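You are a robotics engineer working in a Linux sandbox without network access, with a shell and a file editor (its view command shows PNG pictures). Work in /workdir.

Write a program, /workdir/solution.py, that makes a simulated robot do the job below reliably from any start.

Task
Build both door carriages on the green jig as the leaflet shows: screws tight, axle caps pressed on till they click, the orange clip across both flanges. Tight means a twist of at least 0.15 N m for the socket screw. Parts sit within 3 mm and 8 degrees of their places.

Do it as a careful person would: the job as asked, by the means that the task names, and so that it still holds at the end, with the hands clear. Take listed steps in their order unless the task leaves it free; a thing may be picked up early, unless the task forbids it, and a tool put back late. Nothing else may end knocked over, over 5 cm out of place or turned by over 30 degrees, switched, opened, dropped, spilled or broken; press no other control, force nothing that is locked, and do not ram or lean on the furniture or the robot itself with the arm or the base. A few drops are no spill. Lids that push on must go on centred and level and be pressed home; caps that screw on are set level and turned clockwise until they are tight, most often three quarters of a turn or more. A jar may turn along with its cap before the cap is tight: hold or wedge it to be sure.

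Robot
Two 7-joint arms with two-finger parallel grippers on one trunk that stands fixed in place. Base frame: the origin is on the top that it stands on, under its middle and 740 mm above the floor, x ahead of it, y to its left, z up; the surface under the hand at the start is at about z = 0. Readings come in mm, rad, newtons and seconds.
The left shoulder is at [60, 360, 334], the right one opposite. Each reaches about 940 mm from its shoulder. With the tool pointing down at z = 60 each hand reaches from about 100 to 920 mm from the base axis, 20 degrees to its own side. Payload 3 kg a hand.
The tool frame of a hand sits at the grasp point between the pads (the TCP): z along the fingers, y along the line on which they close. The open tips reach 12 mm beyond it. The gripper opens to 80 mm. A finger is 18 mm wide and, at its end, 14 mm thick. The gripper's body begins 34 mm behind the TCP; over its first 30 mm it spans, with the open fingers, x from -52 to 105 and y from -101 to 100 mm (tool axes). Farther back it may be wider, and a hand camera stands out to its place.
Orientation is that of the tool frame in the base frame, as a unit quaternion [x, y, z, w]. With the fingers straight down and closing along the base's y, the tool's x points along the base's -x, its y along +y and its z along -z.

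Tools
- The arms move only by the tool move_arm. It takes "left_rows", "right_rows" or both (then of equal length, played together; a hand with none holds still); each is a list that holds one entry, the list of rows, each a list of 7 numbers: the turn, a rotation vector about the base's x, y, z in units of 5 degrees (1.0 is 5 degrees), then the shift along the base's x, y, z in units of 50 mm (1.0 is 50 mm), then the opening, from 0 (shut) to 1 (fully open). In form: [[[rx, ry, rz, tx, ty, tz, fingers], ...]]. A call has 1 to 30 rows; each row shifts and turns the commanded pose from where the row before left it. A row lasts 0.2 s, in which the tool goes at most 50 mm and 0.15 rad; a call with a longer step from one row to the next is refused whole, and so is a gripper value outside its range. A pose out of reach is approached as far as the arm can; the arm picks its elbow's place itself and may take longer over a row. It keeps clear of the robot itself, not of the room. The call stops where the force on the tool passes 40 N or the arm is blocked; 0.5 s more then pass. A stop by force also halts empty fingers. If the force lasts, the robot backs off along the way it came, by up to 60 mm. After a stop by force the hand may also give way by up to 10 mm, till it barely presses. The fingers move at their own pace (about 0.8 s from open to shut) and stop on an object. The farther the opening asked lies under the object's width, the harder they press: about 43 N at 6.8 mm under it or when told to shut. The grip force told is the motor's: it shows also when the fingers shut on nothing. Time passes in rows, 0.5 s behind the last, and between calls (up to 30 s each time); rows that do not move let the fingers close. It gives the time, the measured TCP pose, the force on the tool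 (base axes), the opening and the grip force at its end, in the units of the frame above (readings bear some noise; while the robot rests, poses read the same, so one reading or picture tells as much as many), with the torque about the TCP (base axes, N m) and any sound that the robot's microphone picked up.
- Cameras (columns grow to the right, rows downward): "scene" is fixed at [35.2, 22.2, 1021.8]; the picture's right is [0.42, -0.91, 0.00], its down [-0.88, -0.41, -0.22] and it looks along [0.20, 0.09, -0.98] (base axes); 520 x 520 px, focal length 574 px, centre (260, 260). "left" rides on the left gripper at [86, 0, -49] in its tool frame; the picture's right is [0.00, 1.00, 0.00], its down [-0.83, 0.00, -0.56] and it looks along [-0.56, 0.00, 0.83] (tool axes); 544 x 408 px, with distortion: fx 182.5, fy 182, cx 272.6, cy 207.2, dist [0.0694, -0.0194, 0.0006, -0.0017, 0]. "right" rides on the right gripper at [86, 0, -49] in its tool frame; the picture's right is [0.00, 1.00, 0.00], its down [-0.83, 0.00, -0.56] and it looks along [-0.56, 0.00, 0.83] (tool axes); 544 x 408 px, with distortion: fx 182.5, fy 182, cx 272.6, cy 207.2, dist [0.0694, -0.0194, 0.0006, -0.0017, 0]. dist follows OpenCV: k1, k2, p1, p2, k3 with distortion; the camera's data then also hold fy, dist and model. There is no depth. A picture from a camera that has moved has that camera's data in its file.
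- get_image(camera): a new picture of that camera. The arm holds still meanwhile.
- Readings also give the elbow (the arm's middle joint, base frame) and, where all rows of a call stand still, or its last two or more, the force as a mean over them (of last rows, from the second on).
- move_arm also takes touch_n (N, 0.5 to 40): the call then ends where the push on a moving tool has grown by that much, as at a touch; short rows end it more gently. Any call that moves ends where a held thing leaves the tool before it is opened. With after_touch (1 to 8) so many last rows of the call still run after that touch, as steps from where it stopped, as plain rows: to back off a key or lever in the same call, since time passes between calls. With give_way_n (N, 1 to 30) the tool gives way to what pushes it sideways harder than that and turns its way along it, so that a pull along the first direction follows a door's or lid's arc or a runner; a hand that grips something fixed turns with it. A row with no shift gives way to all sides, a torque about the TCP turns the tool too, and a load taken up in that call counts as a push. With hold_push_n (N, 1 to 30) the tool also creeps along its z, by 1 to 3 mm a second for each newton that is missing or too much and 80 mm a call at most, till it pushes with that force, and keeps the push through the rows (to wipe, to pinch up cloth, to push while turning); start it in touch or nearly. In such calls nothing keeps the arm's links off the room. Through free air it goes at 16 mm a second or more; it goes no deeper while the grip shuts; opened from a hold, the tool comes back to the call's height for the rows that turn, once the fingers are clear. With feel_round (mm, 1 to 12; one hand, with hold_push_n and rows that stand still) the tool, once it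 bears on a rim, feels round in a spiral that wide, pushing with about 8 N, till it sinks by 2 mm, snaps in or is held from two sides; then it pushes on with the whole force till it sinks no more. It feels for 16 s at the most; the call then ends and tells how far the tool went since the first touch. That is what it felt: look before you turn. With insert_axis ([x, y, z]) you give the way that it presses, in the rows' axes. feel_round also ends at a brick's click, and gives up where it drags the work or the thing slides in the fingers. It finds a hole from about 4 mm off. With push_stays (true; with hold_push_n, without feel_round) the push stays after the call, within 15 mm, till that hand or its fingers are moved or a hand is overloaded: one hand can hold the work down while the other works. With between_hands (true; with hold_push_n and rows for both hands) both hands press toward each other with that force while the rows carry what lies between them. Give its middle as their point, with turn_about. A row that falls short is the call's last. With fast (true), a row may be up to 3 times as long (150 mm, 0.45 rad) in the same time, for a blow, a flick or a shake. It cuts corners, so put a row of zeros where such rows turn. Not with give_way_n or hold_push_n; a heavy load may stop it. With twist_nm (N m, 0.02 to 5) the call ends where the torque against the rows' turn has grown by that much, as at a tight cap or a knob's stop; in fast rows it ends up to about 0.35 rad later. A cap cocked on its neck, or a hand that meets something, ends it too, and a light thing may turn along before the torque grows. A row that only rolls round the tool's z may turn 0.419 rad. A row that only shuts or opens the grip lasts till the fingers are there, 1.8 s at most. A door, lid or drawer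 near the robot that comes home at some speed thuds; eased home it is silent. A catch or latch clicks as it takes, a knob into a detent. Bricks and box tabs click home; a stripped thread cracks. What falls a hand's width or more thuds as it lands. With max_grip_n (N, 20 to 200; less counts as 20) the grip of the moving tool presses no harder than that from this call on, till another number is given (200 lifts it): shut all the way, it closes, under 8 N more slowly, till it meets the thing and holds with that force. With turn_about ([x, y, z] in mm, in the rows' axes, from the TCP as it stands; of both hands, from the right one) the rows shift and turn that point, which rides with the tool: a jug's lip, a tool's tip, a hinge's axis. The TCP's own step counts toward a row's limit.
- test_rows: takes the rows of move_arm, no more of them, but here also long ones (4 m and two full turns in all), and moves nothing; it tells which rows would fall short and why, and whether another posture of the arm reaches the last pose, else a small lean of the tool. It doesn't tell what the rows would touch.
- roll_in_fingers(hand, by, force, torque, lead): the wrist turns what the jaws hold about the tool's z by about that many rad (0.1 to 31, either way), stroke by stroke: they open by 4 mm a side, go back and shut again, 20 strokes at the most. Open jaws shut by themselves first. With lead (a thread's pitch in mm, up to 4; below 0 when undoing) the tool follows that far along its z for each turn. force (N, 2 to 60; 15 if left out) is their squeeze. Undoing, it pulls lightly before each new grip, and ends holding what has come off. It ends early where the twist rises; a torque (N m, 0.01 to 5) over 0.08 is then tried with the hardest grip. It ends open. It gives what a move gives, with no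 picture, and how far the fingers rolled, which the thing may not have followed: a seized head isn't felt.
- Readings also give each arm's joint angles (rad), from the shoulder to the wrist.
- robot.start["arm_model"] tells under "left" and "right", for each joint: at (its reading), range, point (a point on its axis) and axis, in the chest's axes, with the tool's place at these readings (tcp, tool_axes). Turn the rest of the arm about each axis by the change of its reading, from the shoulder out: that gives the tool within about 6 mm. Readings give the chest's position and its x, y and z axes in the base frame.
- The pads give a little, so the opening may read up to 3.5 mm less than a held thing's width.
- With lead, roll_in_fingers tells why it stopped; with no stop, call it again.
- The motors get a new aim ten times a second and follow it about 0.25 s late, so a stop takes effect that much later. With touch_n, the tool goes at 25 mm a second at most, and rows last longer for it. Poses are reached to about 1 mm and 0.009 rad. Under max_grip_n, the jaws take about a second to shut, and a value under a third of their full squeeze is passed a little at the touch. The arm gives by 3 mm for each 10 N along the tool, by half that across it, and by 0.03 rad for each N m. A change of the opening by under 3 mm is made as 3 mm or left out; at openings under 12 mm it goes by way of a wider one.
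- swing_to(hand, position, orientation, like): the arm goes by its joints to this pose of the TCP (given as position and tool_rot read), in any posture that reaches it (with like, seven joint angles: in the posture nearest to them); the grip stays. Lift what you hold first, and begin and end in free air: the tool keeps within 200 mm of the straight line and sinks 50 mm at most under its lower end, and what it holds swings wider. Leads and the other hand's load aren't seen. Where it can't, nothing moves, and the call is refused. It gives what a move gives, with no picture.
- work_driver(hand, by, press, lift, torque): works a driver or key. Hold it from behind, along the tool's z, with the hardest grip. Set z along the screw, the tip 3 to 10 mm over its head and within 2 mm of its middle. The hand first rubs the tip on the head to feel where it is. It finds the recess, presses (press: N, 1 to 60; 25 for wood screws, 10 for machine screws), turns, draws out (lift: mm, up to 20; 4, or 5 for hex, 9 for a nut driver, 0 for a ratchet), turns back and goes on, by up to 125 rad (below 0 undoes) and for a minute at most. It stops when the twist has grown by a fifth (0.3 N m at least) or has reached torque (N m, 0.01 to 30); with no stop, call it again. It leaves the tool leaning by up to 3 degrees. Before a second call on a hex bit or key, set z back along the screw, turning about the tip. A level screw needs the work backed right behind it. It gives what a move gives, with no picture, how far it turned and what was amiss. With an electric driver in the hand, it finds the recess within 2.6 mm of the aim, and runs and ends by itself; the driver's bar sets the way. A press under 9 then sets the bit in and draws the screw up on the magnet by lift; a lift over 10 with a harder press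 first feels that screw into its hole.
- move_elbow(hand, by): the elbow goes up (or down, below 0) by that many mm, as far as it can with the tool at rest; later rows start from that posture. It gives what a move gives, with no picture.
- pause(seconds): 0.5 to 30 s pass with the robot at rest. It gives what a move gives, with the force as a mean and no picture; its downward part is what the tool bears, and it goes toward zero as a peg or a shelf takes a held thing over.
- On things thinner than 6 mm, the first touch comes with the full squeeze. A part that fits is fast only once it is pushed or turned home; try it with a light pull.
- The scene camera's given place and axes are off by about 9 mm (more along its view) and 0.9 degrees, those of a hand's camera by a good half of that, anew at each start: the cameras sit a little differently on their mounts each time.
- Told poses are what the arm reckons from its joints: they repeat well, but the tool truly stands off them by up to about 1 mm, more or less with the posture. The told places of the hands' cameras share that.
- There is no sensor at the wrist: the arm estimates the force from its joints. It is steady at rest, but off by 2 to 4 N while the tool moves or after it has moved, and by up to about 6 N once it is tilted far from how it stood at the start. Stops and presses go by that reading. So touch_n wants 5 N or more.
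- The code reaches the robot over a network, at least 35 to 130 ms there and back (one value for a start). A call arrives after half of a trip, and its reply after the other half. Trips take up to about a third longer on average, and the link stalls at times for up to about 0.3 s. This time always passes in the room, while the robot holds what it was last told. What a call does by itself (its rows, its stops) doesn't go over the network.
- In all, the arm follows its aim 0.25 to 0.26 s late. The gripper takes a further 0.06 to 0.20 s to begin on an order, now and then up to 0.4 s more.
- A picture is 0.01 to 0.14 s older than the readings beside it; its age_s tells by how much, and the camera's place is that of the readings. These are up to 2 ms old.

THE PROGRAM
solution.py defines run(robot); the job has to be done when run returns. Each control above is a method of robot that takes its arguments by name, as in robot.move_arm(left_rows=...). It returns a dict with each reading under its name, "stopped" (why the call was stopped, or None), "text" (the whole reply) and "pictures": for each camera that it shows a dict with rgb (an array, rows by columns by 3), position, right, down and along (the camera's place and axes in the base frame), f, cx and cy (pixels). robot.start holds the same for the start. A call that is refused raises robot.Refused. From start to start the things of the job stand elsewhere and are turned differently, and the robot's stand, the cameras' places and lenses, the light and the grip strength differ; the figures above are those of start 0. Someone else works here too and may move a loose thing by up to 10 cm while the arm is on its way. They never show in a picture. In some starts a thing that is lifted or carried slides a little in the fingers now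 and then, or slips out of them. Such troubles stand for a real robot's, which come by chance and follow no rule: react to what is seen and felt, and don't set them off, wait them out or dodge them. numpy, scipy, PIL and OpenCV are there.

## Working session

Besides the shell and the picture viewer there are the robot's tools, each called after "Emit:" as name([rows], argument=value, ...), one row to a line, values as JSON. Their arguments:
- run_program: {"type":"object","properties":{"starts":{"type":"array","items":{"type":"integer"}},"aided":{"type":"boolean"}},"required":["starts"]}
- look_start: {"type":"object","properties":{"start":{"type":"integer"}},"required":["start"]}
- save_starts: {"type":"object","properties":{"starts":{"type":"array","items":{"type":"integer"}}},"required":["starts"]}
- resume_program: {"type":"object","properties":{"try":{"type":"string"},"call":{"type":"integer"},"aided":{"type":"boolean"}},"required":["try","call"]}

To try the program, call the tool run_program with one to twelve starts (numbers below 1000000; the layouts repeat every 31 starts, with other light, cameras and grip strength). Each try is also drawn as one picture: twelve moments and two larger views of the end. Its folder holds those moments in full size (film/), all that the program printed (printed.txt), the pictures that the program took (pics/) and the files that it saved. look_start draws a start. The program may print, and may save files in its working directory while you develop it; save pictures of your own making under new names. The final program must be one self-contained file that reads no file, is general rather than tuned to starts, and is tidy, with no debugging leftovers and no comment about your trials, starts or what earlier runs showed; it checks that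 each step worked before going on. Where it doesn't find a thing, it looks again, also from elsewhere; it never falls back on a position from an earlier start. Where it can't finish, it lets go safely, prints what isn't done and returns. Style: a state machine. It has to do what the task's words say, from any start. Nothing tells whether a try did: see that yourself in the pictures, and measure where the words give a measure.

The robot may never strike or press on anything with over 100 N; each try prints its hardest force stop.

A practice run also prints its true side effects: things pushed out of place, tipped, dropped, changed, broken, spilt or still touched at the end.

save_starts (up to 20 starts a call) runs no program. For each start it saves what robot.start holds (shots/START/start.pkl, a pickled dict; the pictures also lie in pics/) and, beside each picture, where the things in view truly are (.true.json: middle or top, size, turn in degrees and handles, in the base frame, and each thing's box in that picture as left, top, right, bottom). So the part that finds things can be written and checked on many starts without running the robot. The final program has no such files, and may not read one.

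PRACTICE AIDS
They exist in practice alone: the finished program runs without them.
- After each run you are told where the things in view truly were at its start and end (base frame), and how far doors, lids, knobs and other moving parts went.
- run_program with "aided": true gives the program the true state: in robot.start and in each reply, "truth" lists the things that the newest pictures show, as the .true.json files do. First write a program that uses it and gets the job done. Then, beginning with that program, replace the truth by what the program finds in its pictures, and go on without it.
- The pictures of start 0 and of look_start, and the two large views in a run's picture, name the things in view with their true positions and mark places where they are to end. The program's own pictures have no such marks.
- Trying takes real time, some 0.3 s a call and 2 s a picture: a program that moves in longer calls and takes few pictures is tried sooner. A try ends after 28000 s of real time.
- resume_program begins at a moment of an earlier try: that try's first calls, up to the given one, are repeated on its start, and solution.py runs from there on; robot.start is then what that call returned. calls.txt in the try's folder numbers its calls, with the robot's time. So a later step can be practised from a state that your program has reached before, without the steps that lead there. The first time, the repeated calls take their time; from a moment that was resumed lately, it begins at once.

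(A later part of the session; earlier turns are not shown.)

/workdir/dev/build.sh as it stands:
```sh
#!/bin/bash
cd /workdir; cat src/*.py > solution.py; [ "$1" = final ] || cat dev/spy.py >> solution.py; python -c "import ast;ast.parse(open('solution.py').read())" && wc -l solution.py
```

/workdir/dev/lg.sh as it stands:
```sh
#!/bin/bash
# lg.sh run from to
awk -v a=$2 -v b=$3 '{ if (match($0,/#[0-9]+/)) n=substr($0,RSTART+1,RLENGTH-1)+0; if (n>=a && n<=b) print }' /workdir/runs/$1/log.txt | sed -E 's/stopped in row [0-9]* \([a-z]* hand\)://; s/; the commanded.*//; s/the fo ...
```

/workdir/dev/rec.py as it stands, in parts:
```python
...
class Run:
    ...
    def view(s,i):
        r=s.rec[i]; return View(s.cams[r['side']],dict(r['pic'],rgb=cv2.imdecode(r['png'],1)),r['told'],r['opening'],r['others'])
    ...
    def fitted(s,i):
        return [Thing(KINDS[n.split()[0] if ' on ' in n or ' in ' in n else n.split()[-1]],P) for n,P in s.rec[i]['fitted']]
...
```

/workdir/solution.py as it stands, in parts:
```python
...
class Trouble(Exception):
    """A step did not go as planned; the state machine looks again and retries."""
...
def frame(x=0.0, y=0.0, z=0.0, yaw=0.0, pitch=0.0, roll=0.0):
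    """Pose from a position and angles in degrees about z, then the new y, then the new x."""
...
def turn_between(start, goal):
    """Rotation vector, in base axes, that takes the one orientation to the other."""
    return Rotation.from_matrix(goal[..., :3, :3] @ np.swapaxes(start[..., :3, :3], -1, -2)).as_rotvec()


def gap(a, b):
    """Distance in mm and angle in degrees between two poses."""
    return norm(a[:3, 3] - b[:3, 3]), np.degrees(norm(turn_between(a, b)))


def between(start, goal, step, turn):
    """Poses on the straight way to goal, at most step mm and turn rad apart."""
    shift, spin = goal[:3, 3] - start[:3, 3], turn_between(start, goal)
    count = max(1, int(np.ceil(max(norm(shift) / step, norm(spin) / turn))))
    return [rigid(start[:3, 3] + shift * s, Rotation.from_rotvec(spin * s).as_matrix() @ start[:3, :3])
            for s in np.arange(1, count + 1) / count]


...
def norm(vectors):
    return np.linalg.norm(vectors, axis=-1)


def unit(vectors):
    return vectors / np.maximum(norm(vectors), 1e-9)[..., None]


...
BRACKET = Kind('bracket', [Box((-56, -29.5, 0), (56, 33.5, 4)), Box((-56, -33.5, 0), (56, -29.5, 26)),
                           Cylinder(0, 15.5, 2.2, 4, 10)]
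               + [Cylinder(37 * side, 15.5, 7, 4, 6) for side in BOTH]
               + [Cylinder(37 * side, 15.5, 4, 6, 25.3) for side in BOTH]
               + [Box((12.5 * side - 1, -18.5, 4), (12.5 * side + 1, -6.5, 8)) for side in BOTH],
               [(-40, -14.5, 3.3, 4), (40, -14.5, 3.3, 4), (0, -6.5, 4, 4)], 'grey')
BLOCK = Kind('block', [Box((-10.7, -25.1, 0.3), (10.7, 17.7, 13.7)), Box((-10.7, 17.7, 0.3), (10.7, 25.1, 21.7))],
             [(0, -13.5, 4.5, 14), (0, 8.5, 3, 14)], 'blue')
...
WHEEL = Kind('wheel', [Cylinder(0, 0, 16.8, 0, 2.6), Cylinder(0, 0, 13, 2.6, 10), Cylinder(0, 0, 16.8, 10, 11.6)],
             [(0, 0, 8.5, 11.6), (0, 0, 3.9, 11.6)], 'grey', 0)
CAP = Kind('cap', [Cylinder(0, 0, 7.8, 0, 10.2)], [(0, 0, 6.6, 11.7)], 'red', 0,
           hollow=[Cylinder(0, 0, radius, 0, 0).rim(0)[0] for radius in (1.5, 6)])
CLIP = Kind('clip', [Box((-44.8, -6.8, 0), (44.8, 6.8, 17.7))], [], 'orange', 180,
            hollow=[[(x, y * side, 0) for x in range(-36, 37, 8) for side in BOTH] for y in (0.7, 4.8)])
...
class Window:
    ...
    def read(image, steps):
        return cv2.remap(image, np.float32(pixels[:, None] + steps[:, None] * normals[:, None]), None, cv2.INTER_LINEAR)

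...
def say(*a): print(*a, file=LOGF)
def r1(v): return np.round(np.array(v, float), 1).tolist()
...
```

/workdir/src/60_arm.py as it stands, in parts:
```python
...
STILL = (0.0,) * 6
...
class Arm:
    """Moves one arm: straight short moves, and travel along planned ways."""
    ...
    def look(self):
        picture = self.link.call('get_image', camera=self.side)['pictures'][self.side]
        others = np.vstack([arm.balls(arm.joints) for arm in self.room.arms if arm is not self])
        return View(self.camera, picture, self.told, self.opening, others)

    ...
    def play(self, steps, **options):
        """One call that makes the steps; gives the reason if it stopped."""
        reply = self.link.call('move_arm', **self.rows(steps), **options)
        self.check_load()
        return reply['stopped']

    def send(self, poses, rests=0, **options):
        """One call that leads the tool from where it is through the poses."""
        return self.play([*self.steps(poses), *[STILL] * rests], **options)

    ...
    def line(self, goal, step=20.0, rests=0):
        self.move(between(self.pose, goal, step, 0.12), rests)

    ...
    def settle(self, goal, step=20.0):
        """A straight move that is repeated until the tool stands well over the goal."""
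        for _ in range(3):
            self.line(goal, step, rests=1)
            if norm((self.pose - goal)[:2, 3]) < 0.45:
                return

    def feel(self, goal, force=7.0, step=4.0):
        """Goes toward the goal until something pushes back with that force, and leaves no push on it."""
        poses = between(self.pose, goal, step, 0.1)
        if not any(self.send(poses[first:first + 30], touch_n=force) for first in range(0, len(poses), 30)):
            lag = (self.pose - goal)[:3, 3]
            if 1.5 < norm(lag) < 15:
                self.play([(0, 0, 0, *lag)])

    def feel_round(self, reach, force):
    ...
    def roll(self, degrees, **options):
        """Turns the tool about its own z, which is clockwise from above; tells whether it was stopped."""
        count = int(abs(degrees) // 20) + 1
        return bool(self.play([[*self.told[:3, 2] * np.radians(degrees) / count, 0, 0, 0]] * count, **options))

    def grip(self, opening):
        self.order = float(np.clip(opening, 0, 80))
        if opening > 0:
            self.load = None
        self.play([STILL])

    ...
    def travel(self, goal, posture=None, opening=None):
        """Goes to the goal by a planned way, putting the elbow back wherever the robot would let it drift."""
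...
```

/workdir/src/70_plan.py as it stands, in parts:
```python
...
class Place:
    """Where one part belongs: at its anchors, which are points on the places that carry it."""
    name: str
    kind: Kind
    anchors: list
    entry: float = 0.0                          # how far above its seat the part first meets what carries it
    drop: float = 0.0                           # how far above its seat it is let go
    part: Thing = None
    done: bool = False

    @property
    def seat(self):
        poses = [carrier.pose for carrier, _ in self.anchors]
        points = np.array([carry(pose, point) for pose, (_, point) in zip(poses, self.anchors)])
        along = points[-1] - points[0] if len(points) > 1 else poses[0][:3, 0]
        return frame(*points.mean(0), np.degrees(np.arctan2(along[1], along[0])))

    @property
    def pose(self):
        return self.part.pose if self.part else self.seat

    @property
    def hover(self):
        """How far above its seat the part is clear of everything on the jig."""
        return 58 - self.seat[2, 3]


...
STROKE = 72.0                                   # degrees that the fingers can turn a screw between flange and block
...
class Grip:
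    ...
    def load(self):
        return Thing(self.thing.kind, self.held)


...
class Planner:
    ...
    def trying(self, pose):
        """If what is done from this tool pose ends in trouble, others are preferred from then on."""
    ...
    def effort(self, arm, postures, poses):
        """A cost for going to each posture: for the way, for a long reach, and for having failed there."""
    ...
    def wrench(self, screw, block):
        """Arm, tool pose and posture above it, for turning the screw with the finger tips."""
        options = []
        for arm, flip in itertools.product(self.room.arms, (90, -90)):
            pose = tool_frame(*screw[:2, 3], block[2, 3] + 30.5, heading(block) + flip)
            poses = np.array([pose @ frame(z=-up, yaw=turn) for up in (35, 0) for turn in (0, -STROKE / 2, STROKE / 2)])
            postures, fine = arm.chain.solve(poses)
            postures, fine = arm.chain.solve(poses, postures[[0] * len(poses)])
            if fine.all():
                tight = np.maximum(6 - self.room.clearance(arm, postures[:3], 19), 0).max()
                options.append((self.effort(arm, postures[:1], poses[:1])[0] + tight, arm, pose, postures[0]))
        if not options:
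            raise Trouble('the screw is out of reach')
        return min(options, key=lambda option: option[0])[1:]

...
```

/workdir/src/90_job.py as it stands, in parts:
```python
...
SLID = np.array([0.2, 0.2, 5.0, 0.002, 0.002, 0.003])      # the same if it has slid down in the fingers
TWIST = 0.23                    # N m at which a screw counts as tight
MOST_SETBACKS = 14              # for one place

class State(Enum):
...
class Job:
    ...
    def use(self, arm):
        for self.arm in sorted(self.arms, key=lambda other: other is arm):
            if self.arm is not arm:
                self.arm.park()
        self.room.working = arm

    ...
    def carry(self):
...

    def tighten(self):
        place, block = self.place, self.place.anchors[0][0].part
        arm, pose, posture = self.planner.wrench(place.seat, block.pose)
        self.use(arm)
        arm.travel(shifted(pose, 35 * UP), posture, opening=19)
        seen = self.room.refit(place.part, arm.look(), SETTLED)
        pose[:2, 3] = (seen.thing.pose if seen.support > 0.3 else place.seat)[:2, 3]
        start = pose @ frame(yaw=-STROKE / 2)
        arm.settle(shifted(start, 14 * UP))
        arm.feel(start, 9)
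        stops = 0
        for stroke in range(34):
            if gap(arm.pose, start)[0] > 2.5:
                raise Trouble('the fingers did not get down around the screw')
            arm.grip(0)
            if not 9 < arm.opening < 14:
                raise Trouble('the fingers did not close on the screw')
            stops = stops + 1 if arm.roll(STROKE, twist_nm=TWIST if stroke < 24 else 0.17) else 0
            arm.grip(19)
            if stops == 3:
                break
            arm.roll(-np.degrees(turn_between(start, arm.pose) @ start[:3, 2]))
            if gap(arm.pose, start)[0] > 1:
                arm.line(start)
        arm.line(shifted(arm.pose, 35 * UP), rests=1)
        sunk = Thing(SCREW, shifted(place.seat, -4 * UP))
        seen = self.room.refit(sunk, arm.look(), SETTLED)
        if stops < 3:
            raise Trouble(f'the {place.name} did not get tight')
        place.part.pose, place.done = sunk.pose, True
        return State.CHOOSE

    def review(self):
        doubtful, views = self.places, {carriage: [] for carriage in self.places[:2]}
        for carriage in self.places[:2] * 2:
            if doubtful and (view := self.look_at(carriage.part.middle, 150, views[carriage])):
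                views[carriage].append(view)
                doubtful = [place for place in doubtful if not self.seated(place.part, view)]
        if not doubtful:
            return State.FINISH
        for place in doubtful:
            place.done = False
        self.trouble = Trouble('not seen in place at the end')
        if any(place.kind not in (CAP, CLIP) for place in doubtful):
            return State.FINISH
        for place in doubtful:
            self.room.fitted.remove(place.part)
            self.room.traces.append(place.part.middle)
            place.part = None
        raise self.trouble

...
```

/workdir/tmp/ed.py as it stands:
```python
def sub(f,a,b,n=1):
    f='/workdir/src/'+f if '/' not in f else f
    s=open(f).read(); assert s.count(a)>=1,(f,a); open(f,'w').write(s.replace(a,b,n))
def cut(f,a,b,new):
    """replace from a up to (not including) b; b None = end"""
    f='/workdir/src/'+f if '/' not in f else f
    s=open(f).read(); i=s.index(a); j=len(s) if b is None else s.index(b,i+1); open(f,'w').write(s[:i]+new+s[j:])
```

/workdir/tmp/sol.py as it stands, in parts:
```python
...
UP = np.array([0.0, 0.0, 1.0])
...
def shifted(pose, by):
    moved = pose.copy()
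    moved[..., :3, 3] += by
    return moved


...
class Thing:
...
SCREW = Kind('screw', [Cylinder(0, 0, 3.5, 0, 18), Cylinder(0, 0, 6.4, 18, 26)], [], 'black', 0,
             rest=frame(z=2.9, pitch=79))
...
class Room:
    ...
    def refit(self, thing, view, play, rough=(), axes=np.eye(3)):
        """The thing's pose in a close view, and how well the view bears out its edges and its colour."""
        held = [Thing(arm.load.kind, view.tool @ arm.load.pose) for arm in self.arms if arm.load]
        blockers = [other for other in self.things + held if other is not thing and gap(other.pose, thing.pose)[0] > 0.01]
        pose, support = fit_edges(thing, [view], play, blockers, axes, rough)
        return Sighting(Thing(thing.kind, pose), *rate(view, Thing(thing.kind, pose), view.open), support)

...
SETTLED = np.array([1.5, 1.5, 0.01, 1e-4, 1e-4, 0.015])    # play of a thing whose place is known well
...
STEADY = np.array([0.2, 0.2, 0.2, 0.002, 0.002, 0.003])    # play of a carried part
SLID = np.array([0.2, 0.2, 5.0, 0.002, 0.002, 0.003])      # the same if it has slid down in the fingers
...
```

```bash
cd /workdir; dev/lg.sh 032_start2 612 640; echo ...; dev/lg.sh 032_start4 440 462
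```

```text
 #612 907.3 l n=1  at [332.2,41.6,51.7] F[-0.4,0.7,-1.3] op 22.7 
 #613 908.9 l n=5  at [332.1,38.1,91.6] F[0.4,1.9,-2.9] op 22.7 
== CHECK cap on the left axle of the right bracket #613
 #614 look l [111]
 refit cap ['SETTLED'] moved [-0.2,1.1,0] turn [0,0,0] sup 0.66 out 0.83 shown 1.00 -> [332,42.7,42.1] -90.1 TRUE d=[0,-0.7,0.9] yaw=-172.0 tilt=0
== CHOOSE cap on the left axle of the right bracket #614
 grip cap [183.4,-274,5.1] left direct=True yaw -120 tilt -11 shove False astray False at [0.4,0.7,15.4] w 16 op 31.0 cost 5.4 cpu 0.1
== APPROACH cap on the right axle of the right bracket #614
 #615 911.7 l n=10  at [186.3,-268,70.1] F[0,-0.3,0.6] op 30.8 
 #616 913.1 swing l n=0  at [186.4,-268.5,70.2] F[-0.1,0.5,0.1] op 30.8 
 #617 look l [112]
 refit cap ['ON_TOP'] moved [0,0,0] turn [0,0,0] sup 0.75 out 0.87 shown 1.00 -> [183.5,-273.7,5.1] 0.0 TRUE d=[-0.5,-1.3,0.9] yaw=77.0 tilt=0
== PICK cap on the right axle of the right bracket #617
 #618 914.4 l n=3  at [185.2,-269.8,39.7] F[0.6,0.5,0.1] op 30.8 
 #619 915.3 l n=2  at [184.3,-269.9,38.7] F[0.5,1.1,-0.2] op 30.8 
 #620 916.3 l n=2  at [184.7,-271.3,39.7] F[-0.1,1.4,-0.8] op 30.8 
 #621 918.2 l n=7 {'touch_n': 9} at [184.8,-271.4,14.6] F[0.9,0.3,0.4] op 30.8 
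 #622 919.0 l n=1  at [185.7,-270.9,13.6] F[0.9,0.8,0.2] op 30.8 
 !! TROUBLE the fingers met something on their way to the cap
== RECOVER cap on the right axle of the right bracket #622
 #623 920.5 l n=5  at [188.1,-266.6,63.8] F[1.1,-0.4,-1.6] op 30.8 
== CHOOSE cap on the right axle of the right bracket #623
== INSPECT cap on the right axle of the right bracket #623
 #624 926.3 l n=24  at [235.1,-243.9,52.7] F[0.8,1.5,-1.4] op 79.9 
 #625 look l [113]
 #626 929.0 l n=8  at [215.5,-217.5,95.8] F[1,0,-1] op 79.9 
 #627 930.1 swing l n=0  at [211.4,-226.5,81.3] F[0.9,-0.4,-0.3] op 79.9 
 #628 931.1 l n=2  at [204.5,-236,68] F[0.7,0,-0.6] op 79.9 
 #629 look l [114]
 #630 933.6 l n=9  at [213.6,-221.6,53.7] F[-1.3,1.7,-0.3] op 79.9 
 #631 look l [115]
 locate cap [182.8,-274.4,4.9] tilt 1 out 0.88 sup 0.81 shown 1.00 TRUE d=[0.2,-0.6,1.1] yaw=77.0 tilt=0
== CHOOSE cap on the right axle of the right bracket #631
 grip cap [182.8,-274.4,5.1] left direct=True yaw -113 tilt -11 shove False astray False at [-0.4,0.7,15.4] w 16 op 31.0 cost 14.1 cpu 0.2
== APPROACH cap on the right axle of the right bracket #631
 #632 941.3 l n=27  at [184.3,-268.5,69.2] F[-0.2,0.3,-1.4] op 31.3 
 #633 look l [116]
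 refit cap ['ON_TOP'] moved [0,0,0] turn [0,0,0] sup 0.74 out 0.87 shown 1.00 -> [183.2,-273.8,5.1] 0.0 TRUE d=[-0.2,-1.2,0.9] yaw=77.0 tilt=0
== CHOOSE cap on the right axle of the right bracket #633
 grip cap [183.2,-273.8,5.1] left direct=True yaw -120 tilt -11 shove False astray False at [0.4,0.7,15.4] w 16 op 31.0 cost 12.1 cpu 0.2
== APPROACH cap on the right axle of the right bracket #633
 #634 943.7 l n=6  at [186.9,-267.6,70.9] F[0.6,1.1,-0.2] op 31.3 
 #635 look l [117]
 refit cap ['ON_TOP'] moved [0,0,0] turn [0,0,0] sup 0.73 out 0.87 shown 1.00 -> [183,-273.7,5.1] 0.0 TRUE d=[0,-1.3,0.9] yaw=77.0 tilt=0
== PICK cap on the right axle of the right bracket #635
 #636 945.0 l n=3  at [184,-270.5,39] F[-0.1,-0.1,1] op 31.3 
 #637 946.7 l n=6 {'touch_n': 9} at [183.8,-272.3,15.7] F[0.8,0.4,2.7] op 31.3 
 #638 947.7 l n=1  at [183.8,-272.2,15.7] F[0.8,0.4,2.7] op 14.3 
 #639 look l [118]
 refit cap ['GRIPPED'] moved [0.3,0.6,0] turn [0,0,0] sup 0.44 out 0.91 shown 0.63 -> [183.7,-273.4,5.1] 0.0 TRUE d=[-0.7,-0.6,0.9] yaw=77.0 tilt=0
 #640 948.9 l n=3  at [184.5,-270,37.2] F[-0.9,0.2,0.3] op 14.3 
== CARRY cap on the right axle of the right bracket #640
...
 #440 look l [79]
 refit wheel ['STEADY'] moved [0,0,0] turn [0,0,0] sup 0.45 out 0.44 shown 0.76 -> [331.8,44.4,53.2] -45.0 TRUE d=[0.2,-1.4,0.8] yaw=-159.0 tilt=0
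 refit wheel ['SLID'] moved [-0.1,-0.1,-0.1] turn [0,0,0] sup 0.45 out 0.44 shown 0.76 -> [331.8,44.4,53.1] -45.0 TRUE d=[0.2,-1.4,0.9] yaw=-159.0 tilt=0
 refit bracket ['SETTLED'] moved [-0.2,0.1,0] turn [0,0,0] sup 0.45 out 0.76 shown 0.79 -> [316.7,7.4,31] -89.5 TRUE d=[-0.7,-2.4,0] yaw=-89.0 tilt=0
 #441 615.1 l n=2  at [331.3,43.7,61.9] F[1,0.7,1.3] op 32.5 
 #442 617.9 l n=11 {'touch_n': 7} at [331,43.2,41.3] F[1.5,1.7,1.3] op 32.5 
 #443 619.3 l n=1  at [331,43.2,41.3] F[1.4,1.7,1.5] op 40.5 
 #444 620.9 l n=5  at [331.3,43.2,81] F[0.1,0.1,2.6] op 40.5 
== CHECK wheel on the left axle of the right bracket #444
 #445 look l [80]
 refit wheel ['SETTLED'] moved [0,-0.4,0] turn [0,0,0] sup 0.59 out 0.34 shown 1.00 -> [331.8,44.1,29.8] -89.5 TRUE d=[0.2,-2.1,0.2] yaw=-159.0 tilt=0
== CHOOSE wheel on the left axle of the right bracket #445
 grip wheel [144,261.5,5.8] right direct=False yaw 120 tilt -22 shove False astray False at [0.7,-1.3,16.3] w 34 op 49.0 cost 11.3 cpu 0.4
== APPROACH wheel on the right axle of the right bracket #445
 #446 626.6 l n=23  at [243.3,654,270.1] F[-0.5,0.6,1.1] op 40.5 
 #447 633.6 r n=28  at [374.3,50.5,252.8] F[0.3,-0.8,-0.7] op 48.5 
 #448 636.6 r n=12  at [150.3,249.9,70.6] F[0.3,-0.5,0.8] op 48.5 
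 #449 638.4 swing r n=0  at [150.6,249.7,70.6] F[0.1,0.2,-0.8] op 48.5 
 #450 look r [81]
 refit wheel ['ON_TOP'] moved [0,0,0] turn [0,0,0] sup 0.63 out 0.80 shown 1.00 -> [143.3,262.9,5.8] 0.0 TRUE d=[-0.3,-2.9,0.2] yaw=4.0 tilt=0
== PICK wheel on the right axle of the right bracket #450
 #451 640.3 r n=3  at [147,254,49.4] F[0.9,0,-0.3] op 48.5 
 #452 641.0 r n=2  at [147.1,254.1,48.3] F[0.9,-0.9,-0.1] op 48.5 
 !! TROUBLE the right arm fell short
== RECOVER wheel on the right axle of the right bracket #452
 #453 642.6 r n=5  at [151.5,245.7,97.4] F[0.5,-0.6,-0.1] op 48.5 
== CHOOSE wheel on the right axle of the right bracket #453
== INSPECT wheel on the right axle of the right bracket #453
 #454 649.0 r n=28  at [190.2,207.1,117.3] F[0,-0.5,-0.9] op 79.5 
 #455 650.2 r n=3  at [194.9,231.5,60.1] F[0.5,-1.2,-0.2] op 79.5 
 #456 look r [82]
 #457 653.7 r n=14  at [172.2,210.3,57.8] F[0.1,-0.5,-0.2] op 79.5 
 #458 look r [83]
 #459 654.7 r n=2  at [173.8,210.6,59.4] F[-0.3,0.6,-0.7] op 79.5 
 #460 look r [84]
 locate wheel [144.2,260.8,8.1] tilt 172 out 0.87 sup 0.91 shown 0.99 TRUE d=[-1.2,-0.8,-2.1] yaw=4.0 tilt=0
== CHOOSE wheel on the right axle of the right bracket #460
 grip wheel [144.2,260.8,5.8] right direct=False yaw -54 tilt 53 shove False astray False at [-3.1,0.8,16] w 34 op 49.0 cost 14.5 cpu 0.8
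== APPROACH wheel on the right axle of the right bracket #460
 #461 658.0 r n=5  at [160.5,237.3,65.8] F[0.1,-1.1,-0.7] op 48.5 
 #462 look r [85]
 refit wheel ['ON_TOP'] moved [-0.7,0.3,0] turn [0,0,0] sup 0.84 out 0.83 shown 1.00 -> [143.6,261.1,5.8] 141.5 TRUE d=[-0.6,-1.1,0.2] yaw=4.0 tilt=0
== PICK wheel on the right axle of the right bracket #462
```

```bash
cd /workdir; cat dev/rec.py; cat tmp/ed.py; for s in 2 3 4 7 8 11; do awk '/^== /{if(t)print FILENAME, n, k; t=($2=="TIGHTEN"); n=0; k=""} t&&/twist_nm/{n++; k=k (/by the amount asked/?"T":".")} t&&/refit/{k=k " sup" $(NF-14) " "}' runs/032_start$s/log.txt; done; grep -A0 "refit screw \['SETTLED'\]" runs/032_start3/log.txt
```

```text
import sys; sys.path.insert(0,'/workdir/dev')
from data import *
S=load(); np.set_printoptions(suppress=True,linewidth=200,precision=1)
from sol import *
KINDS={k.name:k for k in (BRACKET,BLOCK,SCREW,WHEEL,CAP,CLIP,JIG,TABS,KEY,HOLDER,LEAFLET,STAND,WALL)}
NAMES = {'bracket': 'roller bracket', 'block': 'anti-jump block', 'wheel': 'door wheel', 'clip': 'pair clip', 'cap': 'axle cap', 'screw': 'socket screw'}
class Run:
    def __init__(s,name):
        s.d=pickle.load(open(glob.glob(f'/workdir/runs/{name}*/rec.pkl')[0] if '_' not in name else f'/workdir/runs/{name}/rec.pkl','rb')); s.rec=s.d['rec']; s.cams={}
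        for side,c in s.d['cams'].items(): s.cams[side]=Camera(); s.cams[side].__dict__.update(c)
        for side,c in s.cams.items():
            if c.told_mount is None:
                sh=c.shift; c.__init__(); c.calibrate([s.view(i) for i,r in enumerate(s.rec) if r['side']==side and r['state']=='SURVEY']); c.shift=sh
    def view(s,i):
        r=s.rec[i]; return View(s.cams[r['side']],dict(r['pic'],rgb=cv2.imdecode(r['png'],1)),r['told'],r['opening'],r['others'])
    def held(s,i,v):
        n,P=s.rec[i]['load']; return Thing(KINDS[n],v.tool@P)
    def fitted(s,i):
        return [Thing(KINDS[n.split()[0] if ' on ' in n or ' in ' in n else n.split()[-1]],P) for n,P in s.rec[i]['fitted']]
    def true(s,i,th):
        c=[t for t in s.rec[i]['truth'] if t['name']==NAMES[th.kind.name]]
        return min(c,key=lambda t:norm(np.array(t['centre'])-th.middle)) if c else None
    def room(s,i):
        class R: start=dict(s.d['start'])
        link=Link(R); room=Room(); arms=[Arm(link,room,x) for x in ('right','left')]; r=s.rec[i]
        room.fixtures=[Thing(KINDS[n],P) for n,P in s.d['fixtures']]; room.jig=Thing(JIG,r['jig']); room.loose=[Thing(KINDS[k[0]],*k[1:]) for k in r['loose']]; room.fitted=s.fitted(i)
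        for a,q in zip(arms,r['joints']):
            a.camera=s.cams[a.side]; put(a,q)
            if a.side==r['side']:
                room.working=a; a.load=r['load'] and Thing(KINDS[r['load'][0]],r['load'][1]); link.readings[a.side+'_opening']=r['opening']
        return room,arms
def put(a,q):
    P=a.chain.forward(q[None])[0][0]; L=a.link.readings; L[a.side+'_joint angles']=q; L[a.side+'_position']=P[:3,3]; L[a.side+'_tool_rot']=Rotation.from_matrix(P[:3,:3]).as_quat()
def crop(v,centre,things=(),half=45,size=360,text='',blockers=()):
    c=np.round(v.project(np.array(centre,float))); z=size/(2*half)
    im=cv2.warpAffine(v.rgb,np.c_[np.eye(2)*z,size/2-c*z],(size,size),flags=cv2.INTER_CUBIC)
    for t,col in zip(things,[(255,0,255),(0,255,255),(255,255,0),(0,255,0)]*9):
        p,_=visible_edges(v,t,[b for b in list(things)+list(blockers) if b is not t and norm(b.middle-t.middle)>5])
        for q in (v.project(carry(t.pose,p))-c)*z+size/2: cv2.circle(im,tuple(np.round(q*8).astype(int)),10,col,-1,cv2.LINE_AA,3)
    cv2.putText(im,text,(4,14),0,0.45,(255,255,0),1); return im
def sub(f,a,b,n=1):
    f='/workdir/src/'+f if '/' not in f else f
    s=open(f).read(); assert s.count(a)>=1,(f,a); open(f,'w').write(s.replace(a,b,n))
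def cut(f,a,b,new):
    """replace from a up to (not including) b; b None = end"""
    f='/workdir/src/'+f if '/' not in f else f
    s=open(f).read(); i=s.index(a); j=len(s) if b is None else s.index(b,i+1); open(f,'w').write(s[:i]+new+s[j:])
runs/032_start2/log.txt 22  supout ...............TT..TTT supout 
runs/032_start2/log.txt 24  supout ...............T.TT..TTT supout 
runs/032_start3/log.txt 19  supout ................TTT supout 
runs/032_start3/log.txt 24  supout ................TT...TTT supout 
runs/032_start4/log.txt 18  supout ...............TTT supout 
runs/032_start4/log.txt 18  supout ...............TTT supout 
runs/032_start7/log.txt 22  supout ................TT.TTT supout 
runs/032_start7/log.txt 19  supout ................TTT supout 
runs/032_start8/log.txt 18  supout ...............TTT supout 
runs/032_start8/log.txt 18  supout ...............TTT supout 
runs/032_start11/log.txt 25  supout ....T............T.T..TTT supout 
runs/032_start11/log.txt 19  supout ................TTT supout 
    refit screw ['SETTLED'] moved [-0.1, -0.1, -0.0] turn [0.0, -0.0, -0.0] sup 0.47 out 0.40 shown 1.00 -> [261.4, 54.6, 35.0] -89.9 TRUE d=[-1.4, 0.4, 0.0] yaw=-16.0 tilt=0
--
    refit screw ['SETTLED'] moved [-0.0, 0.2, -0.0] turn [-0.0, 0.0, 0.0] sup 0.76 out 0.36 shown 1.00 -> [261.4, 54.8, 35.0] -89.9 TRUE d=[-1.4, 0.2, 0.0] yaw=-16.0 tilt=0
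--
    refit screw ['SETTLED'] moved [-0.9, 0.1, 0.0] turn [0.0, 0.0, -0.0] sup 0.74 out 0.36 shown 1.00 -> [260.6, 54.8, 31.0] -89.9 TRUE d=[-0.6, 0.2, 0.0] yaw=-36.0 tilt=0
--
    refit screw ['SETTLED'] moved [-0.1, 0.2, -0.0] turn [-0.0, -0.0, 0.0] sup 0.51 out 0.41 shown 1.00 -> [262.1, -95.9, 35.0] -89.8 TRUE d=[-2.1, 0.9, 0.0] yaw=-17.0 tilt=0
--
    refit screw ['SETTLED'] moved [-0.4, -0.1, -0.0] turn [-0.0, 0.0, -0.0] sup 0.72 out 0.37 shown 1.00 -> [261.7, -95.9, 35.0] -89.8 TRUE d=[-1.7, 0.9, 0.0] yaw=-17.0 tilt=0
--
    refit screw ['SETTLED'] moved [-1.6, 1.0, 0.0] turn [-0.0, 0.0, 0.0] sup 0.66 out 0.38 shown 1.00 -> [260.6, -95.1, 31.0] -89.8 TRUE d=[-0.6, 0.1, 0.0] yaw=-37.0 tilt=0
--
    refit screw ['SETTLED'] moved [-0.9, 0.2, 0.0] turn [-0.0, -0.0, -0.0] sup 0.72 out 0.51 shown 1.00 -> [260.6, 54.9, 31.0] -89.9 TRUE d=[-0.6, 0.1, 0.0] yaw=-35.0 tilt=0
    refit screw ['SETTLED'] moved [-1.9, 1.3, -0.0] turn [-0.0, -0.0, 0.0] sup 0.66 out 0.29 shown 1.00 -> [260.3, -94.8, 31.0] -89.8 TRUE d=[-0.3, -0.2, 0.0] yaw=-38.0 tilt=0
```

```bash
cd /workdir; cat dev/data.py | head -40; cat > tmp/t21.py <<'E'
import sys; sys.path.insert(0,'/workdir/dev')
from rec import *
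for s in (2,3,4,7,8,11):
    R=Run(f'032_start{s}'); idx=[i for i,r in enumerate(R.rec) if r['state']=='TIGHTEN']
    for a,b in zip(idx[::2],idx[1::2]):
        room,arms=R.room(a); scr=[t for t in room.fitted if t.kind is SCREW][-1]
        va,vb=R.view(a),R.view(b)
        pre=room.refit(scr,va,SETTLED).thing; room.fitted.remove(scr)
        out=[]
        for v in (va,vb):
            o=[]
            for dz in (0,-4):
                x=room.refit(Thing(SCREW,shifted(pre.pose,dz*UP)),v,STEADY); o.append(round(x.support,2))
            x=room.refit(Thing(SCREW,shifted(pre.pose,-2*UP)),v,SLID,rough=(6,3)); o+= [round((x.thing.pose-pre.pose)[2,3],1),round(x.support,2)]
            out.append(o)
        print(s,out)
E
dev/build.sh final; python tmp/t21.py
```

```text
import pickle,numpy as np,glob,sys,cv2,time
def load(*names):
    g={}
    src=''.join(open(f).read() for f in sorted(glob.glob('/workdir/src/*.py')) if not names or any(n in f for n in names))
    open('/workdir/tmp/sol.py','w').write(src); sys.path.insert(0,'/workdir/tmp'); import sol; return sol
def survey(k):
    st,L=pickle.load(open(f'/workdir/runs/022_start{k}/survey.pkl','rb'))
    T={}
    for h,o,r in L:
        for t in o['truth']: T[(t['name'],tuple(t['centre']))]=t
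    return st,L,list(T.values())
def grid(ims,cols,fn='/workdir/tmp/a.png',rgb=True):
    ims=list(ims)
    while len(ims)%cols: ims.append(0*ims[0])
    im=np.vstack([np.hstack(ims[i:i+cols]) for i in range(0,len(ims),cols)])
    cv2.imwrite(fn,im[...,::-1] if rgb and im.ndim==3 else im)
def views_of(S,L,cams=None):
    cams=cams or {s:S.Camera() for s in('right','left')}
    V=[]
    for h,o,r in L:
        tool=S.rigid(r[h+'_position'],S.Rotation.from_quat(r[h+'_tool_rot']).as_matrix())
        v=S.View(cams[h],o['pictures'][h],tool,r[h+'_opening']); v.side=h; V.append(v)
    return cams,V
def calibrated(S,k):
    st,L,T=survey(k); out=pickle.load(open('/workdir/tmp/cal.pkl','rb'))
    cams={s:S.Camera() for s in('right','left')}
    for s,c in cams.items(): c.__dict__.update(out[k,s])
    return st,views_of(S,L,cams)[1],T
def truth_things(S,T):
    K={'roller bracket':S.BRACKET,'anti-jump block':S.BLOCK,'door wheel':S.WHEEL,'pair clip':S.CLIP,'axle cap':S.CAP,'socket screw':S.SCREW,'hex key':S.KEY,'screw holder':S.HOLDER}
    out=[]
    for t in T:
        if t['name'] not in K: continue
        k=K[t['name']]; x,y,z=t['centre']
        if k is S.SCREW: P=S.frame(x,y,z)@S.frame(z=-13)
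        else: P=S.frame(x,y,0 if k is S.KEY else t['foot_top_z'][0],t['yaw'])
        out.append(S.Thing(k,P))
    return out
2321 solution.py
2 [[np.float64(0.85), np.float64(0.39), np.float64(0.0), np.float64(0.85)], [np.float64(0.37), np.float64(0.86), np.float64(-3.4), np.float64(0.91)]]
2 [[np.float64(0.79), np.float64(0.35), np.float64(0.0), np.float64(0.79)], [np.float64(0.23), np.float64(0.41), np.float64(-3.7), np.float64(0.43)]]
3 [[np.float64(0.77), np.float64(0.34), np.float64(-0.0), np.float64(0.76)], [np.float64(0.37), np.float64(0.68), np.float64(-3.4), np.float64(0.74)]]
3 [[np.float64(0.72), np.float64(0.34), np.float64(-0.0), np.float64(0.7)], [np.float64(0.25), np.float64(0.48), np.float64(-3.0), np.float64(0.62)]]
4 [[np.float64(0.71), np.float64(0.3), np.float64(0.0), np.float64(0.72)], [np.float64(0.39), np.float64(0.8), np.float64(-3.4), np.float64(0.84)]]
4 [[np.float64(0.77), np.float64(0.32), np.float64(-0.1), np.float64(0.77)], [np.float64(0.33), np.float64(0.78), np.float64(-4.5), np.float64(0.81)]]
7 [[np.float64(0.79), np.float64(0.32), np.float64(-0.0), np.float64(0.78)], [np.float64(0.27), np.float64(0.64), np.float64(-3.2), np.float64(0.72)]]
7 [[np.float64(0.83), np.float64(0.37), np.float64(-0.0), np.float64(0.83)], [np.float64(0.36), np.float64(0.62), np.float64(-2.9), np.float64(0.82)]]
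8 [[np.float64(0.76), np.float64(0.38), np.float64(-0.0), np.float64(0.76)], [np.float64(0.31), np.float64(0.52), np.float64(-2.8), np.float64(0.7)]]
8 [[np.float64(0.74), np.float64(0.39), np.float64(-0.0), np.float64(0.74)], [np.float64(0.37), np.float64(0.73), np.float64(-4.2), np.float64(0.74)]]
11 [[np.float64(0.8), np.float64(0.36), np.float64(-0.0), np.float64(0.8)], [np.float64(0.4), np.float64(0.86), np.float64(-4.2), np.float64(0.86)]]
11 [[np.float64(0.79), np.float64(0.36), np.float64(-0.1), np.float64(0.79)], [np.float64(0.37), np.float64(0.81), np.float64(-7.8), np.float64(0.51)]]
```

```bash
cd /workdir; cp -r src tmp/src_v3; cat > tmp/e1.py <<'E'
exec(open('tmp/ed.py').read())
sub('60_arm.py','''        poses = between(self.pose, goal, step, 0.1)
        if not any(self.send(poses[first:first + 30], touch_n=force) for first in range(0, len(poses), 30)):
            lag = (self.pose - goal)[:3, 3]
            if 1.5 < norm(lag) < 15:
                self.play([(0, 0, 0, *lag)])
''','''        poses, way = between(self.pose, goal, step, 0.1), unit((goal - self.pose)[:3, 3])
        if not any(self.send(poses[first:first + 30], touch_n=force) for first in range(0, len(poses), 30)):
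            lag = (goal - self.pose)[:3, 3] @ way
            if 1.5 < lag < 15:
                self.play([(0, 0, 0, *-lag * way)])
''')
cut('90_job.py','    def tighten(self):','    def review(self):','''    def tighten(self):
        place, block = self.place, self.place.anchors[0][0].part
        arm, pose, posture = self.planner.wrench(place.seat, block.pose)
        self.use(arm)
        with self.planner.trying(shifted(pose, 35 * UP)):
            arm.travel(shifted(pose, 35 * UP), posture, opening=19)
            if not place.turned:
                seen = self.room.refit(place.part, arm.look(), SETTLED)
                place.part.pose = seen.thing.pose if seen.support > 0.3 else place.seat
            pose[:2, 3] = place.part.pose[:2, 3]
            self.wind(pose @ frame(yaw=-STROKE / 2))
            arm.line(shifted(arm.pose, 35 * UP), rests=1)
            if place.turned < 720 and not self.has_sunk(place.part):
                raise Trouble(f'the {place.name} jams')
        place.part.pose, place.done = shifted(place.part.pose, -THREAD * UP), True
        return State.CHOOSE

    def wind(self, start):
        """Turns the screw clockwise, stroke by stroke, until three strokes in a row end at the full twist."""
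        arm, stops = self.arm, 0
        arm.settle(shifted(start, 14 * UP))
        arm.feel(start, 9)
        for stroke in range(34):
            if gap(arm.pose, start)[0] > 2.5:
                raise Trouble('the fingers did not get down around the screw')
            arm.grip(0)
            if not 9 < arm.opening < 14:
                raise Trouble('the fingers did not close on the screw')
            stops = stops + 1 if arm.roll(STROKE, twist_nm=TWIST if stroke < 24 else LEAST_TWIST) else 0
            arm.grip(19)
            turned = np.degrees(turn_between(start, arm.pose) @ start[:3, 2])
            self.place.turned += turned
            if stops == 3:
                return
            arm.roll(-turned)
            if gap(arm.pose, start)[0] > 1:
                arm.line(start)
        raise Trouble(f'the {self.place.name} did not get tight')

    def has_sunk(self, screw):
        """Whether a look shows the screw drawn down by its thread rather than standing on it."""
        view = self.arm.look()
        standing, sunk = (self.room.refit(Thing(SCREW, shifted(screw.pose, -depth * UP)), view, STEADY)
                          for depth in (0, THREAD))
        return sunk.support > standing.support

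''')
sub('90_job.py','''TWIST = 0.23                    # N m at which a screw counts as tight
''','''TWIST = 0.23                    # N m to which a screw is turned
LEAST_TWIST = 0.17              # N m that will do where the fingers slip before that
THREAD = 4.0                    # how far a screw sinks until it is tight
''')
sub('70_plan.py','''    part: Thing = None
    done''','''    part: Thing = None
    turned: float = 0.0                         # degrees by which its screw has been turned
    done''')
sub('70_plan.py','''                options.append((self.effort(arm, postures[:1], poses[:1])[0] + tight, arm, pose, postures[0]))''','''                options.append((self.effort(arm, postures[:1], poses[:1])[0] + tight, arm, pose, postures[0]))''')
E
python tmp/e1.py; cat > tmp/x3.py <<'E'

# ---- experiment: forced drops
XR = {'rng': None, 'n': Counter()}
_move = Arm.move
def move(s, poses, rests=0):
    j = CTX['job']
    if XR['rng'] is None: XR['rng'] = np.random.default_rng(int(abs(s.link.robot.start['right_position'][1]) * 100 + abs(s.link.robot.start['left_position'][0]) * 10))
    g = XR['rng']
    if s.load and CTX['state'] == 'CARRY' and len(poses) > 5 and XR['n'][s.load.kind] < {CAP: 3, WHEEL: 1, BRACKET: 1, BLOCK: 1, SCREW: 1, CLIP: 1}[s.load.kind] and g.random() < 0.7:
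        k = int(g.integers(2, len(poses))); XR['n'][s.load.kind] += 1
        _move(s, poses[:k]); load = s.load; w = s.opening
        say('  XX forced drop', load.kind.name, r1(carry(s.pose, load.middle)))
        s.load = None; s.order = w + 7
        s.send(poses[k:k + 2]); s.order = 0.0; s.load = load; s.play([STILL])
        say('  XX still held?'); poses = poses[k + 2:]
    if len(poses): _move(s, poses, rests)
Arm.move = move
E
dev/build.sh; cat tmp/x3.py >> solution.py
```

```text
2431 solution.py
```

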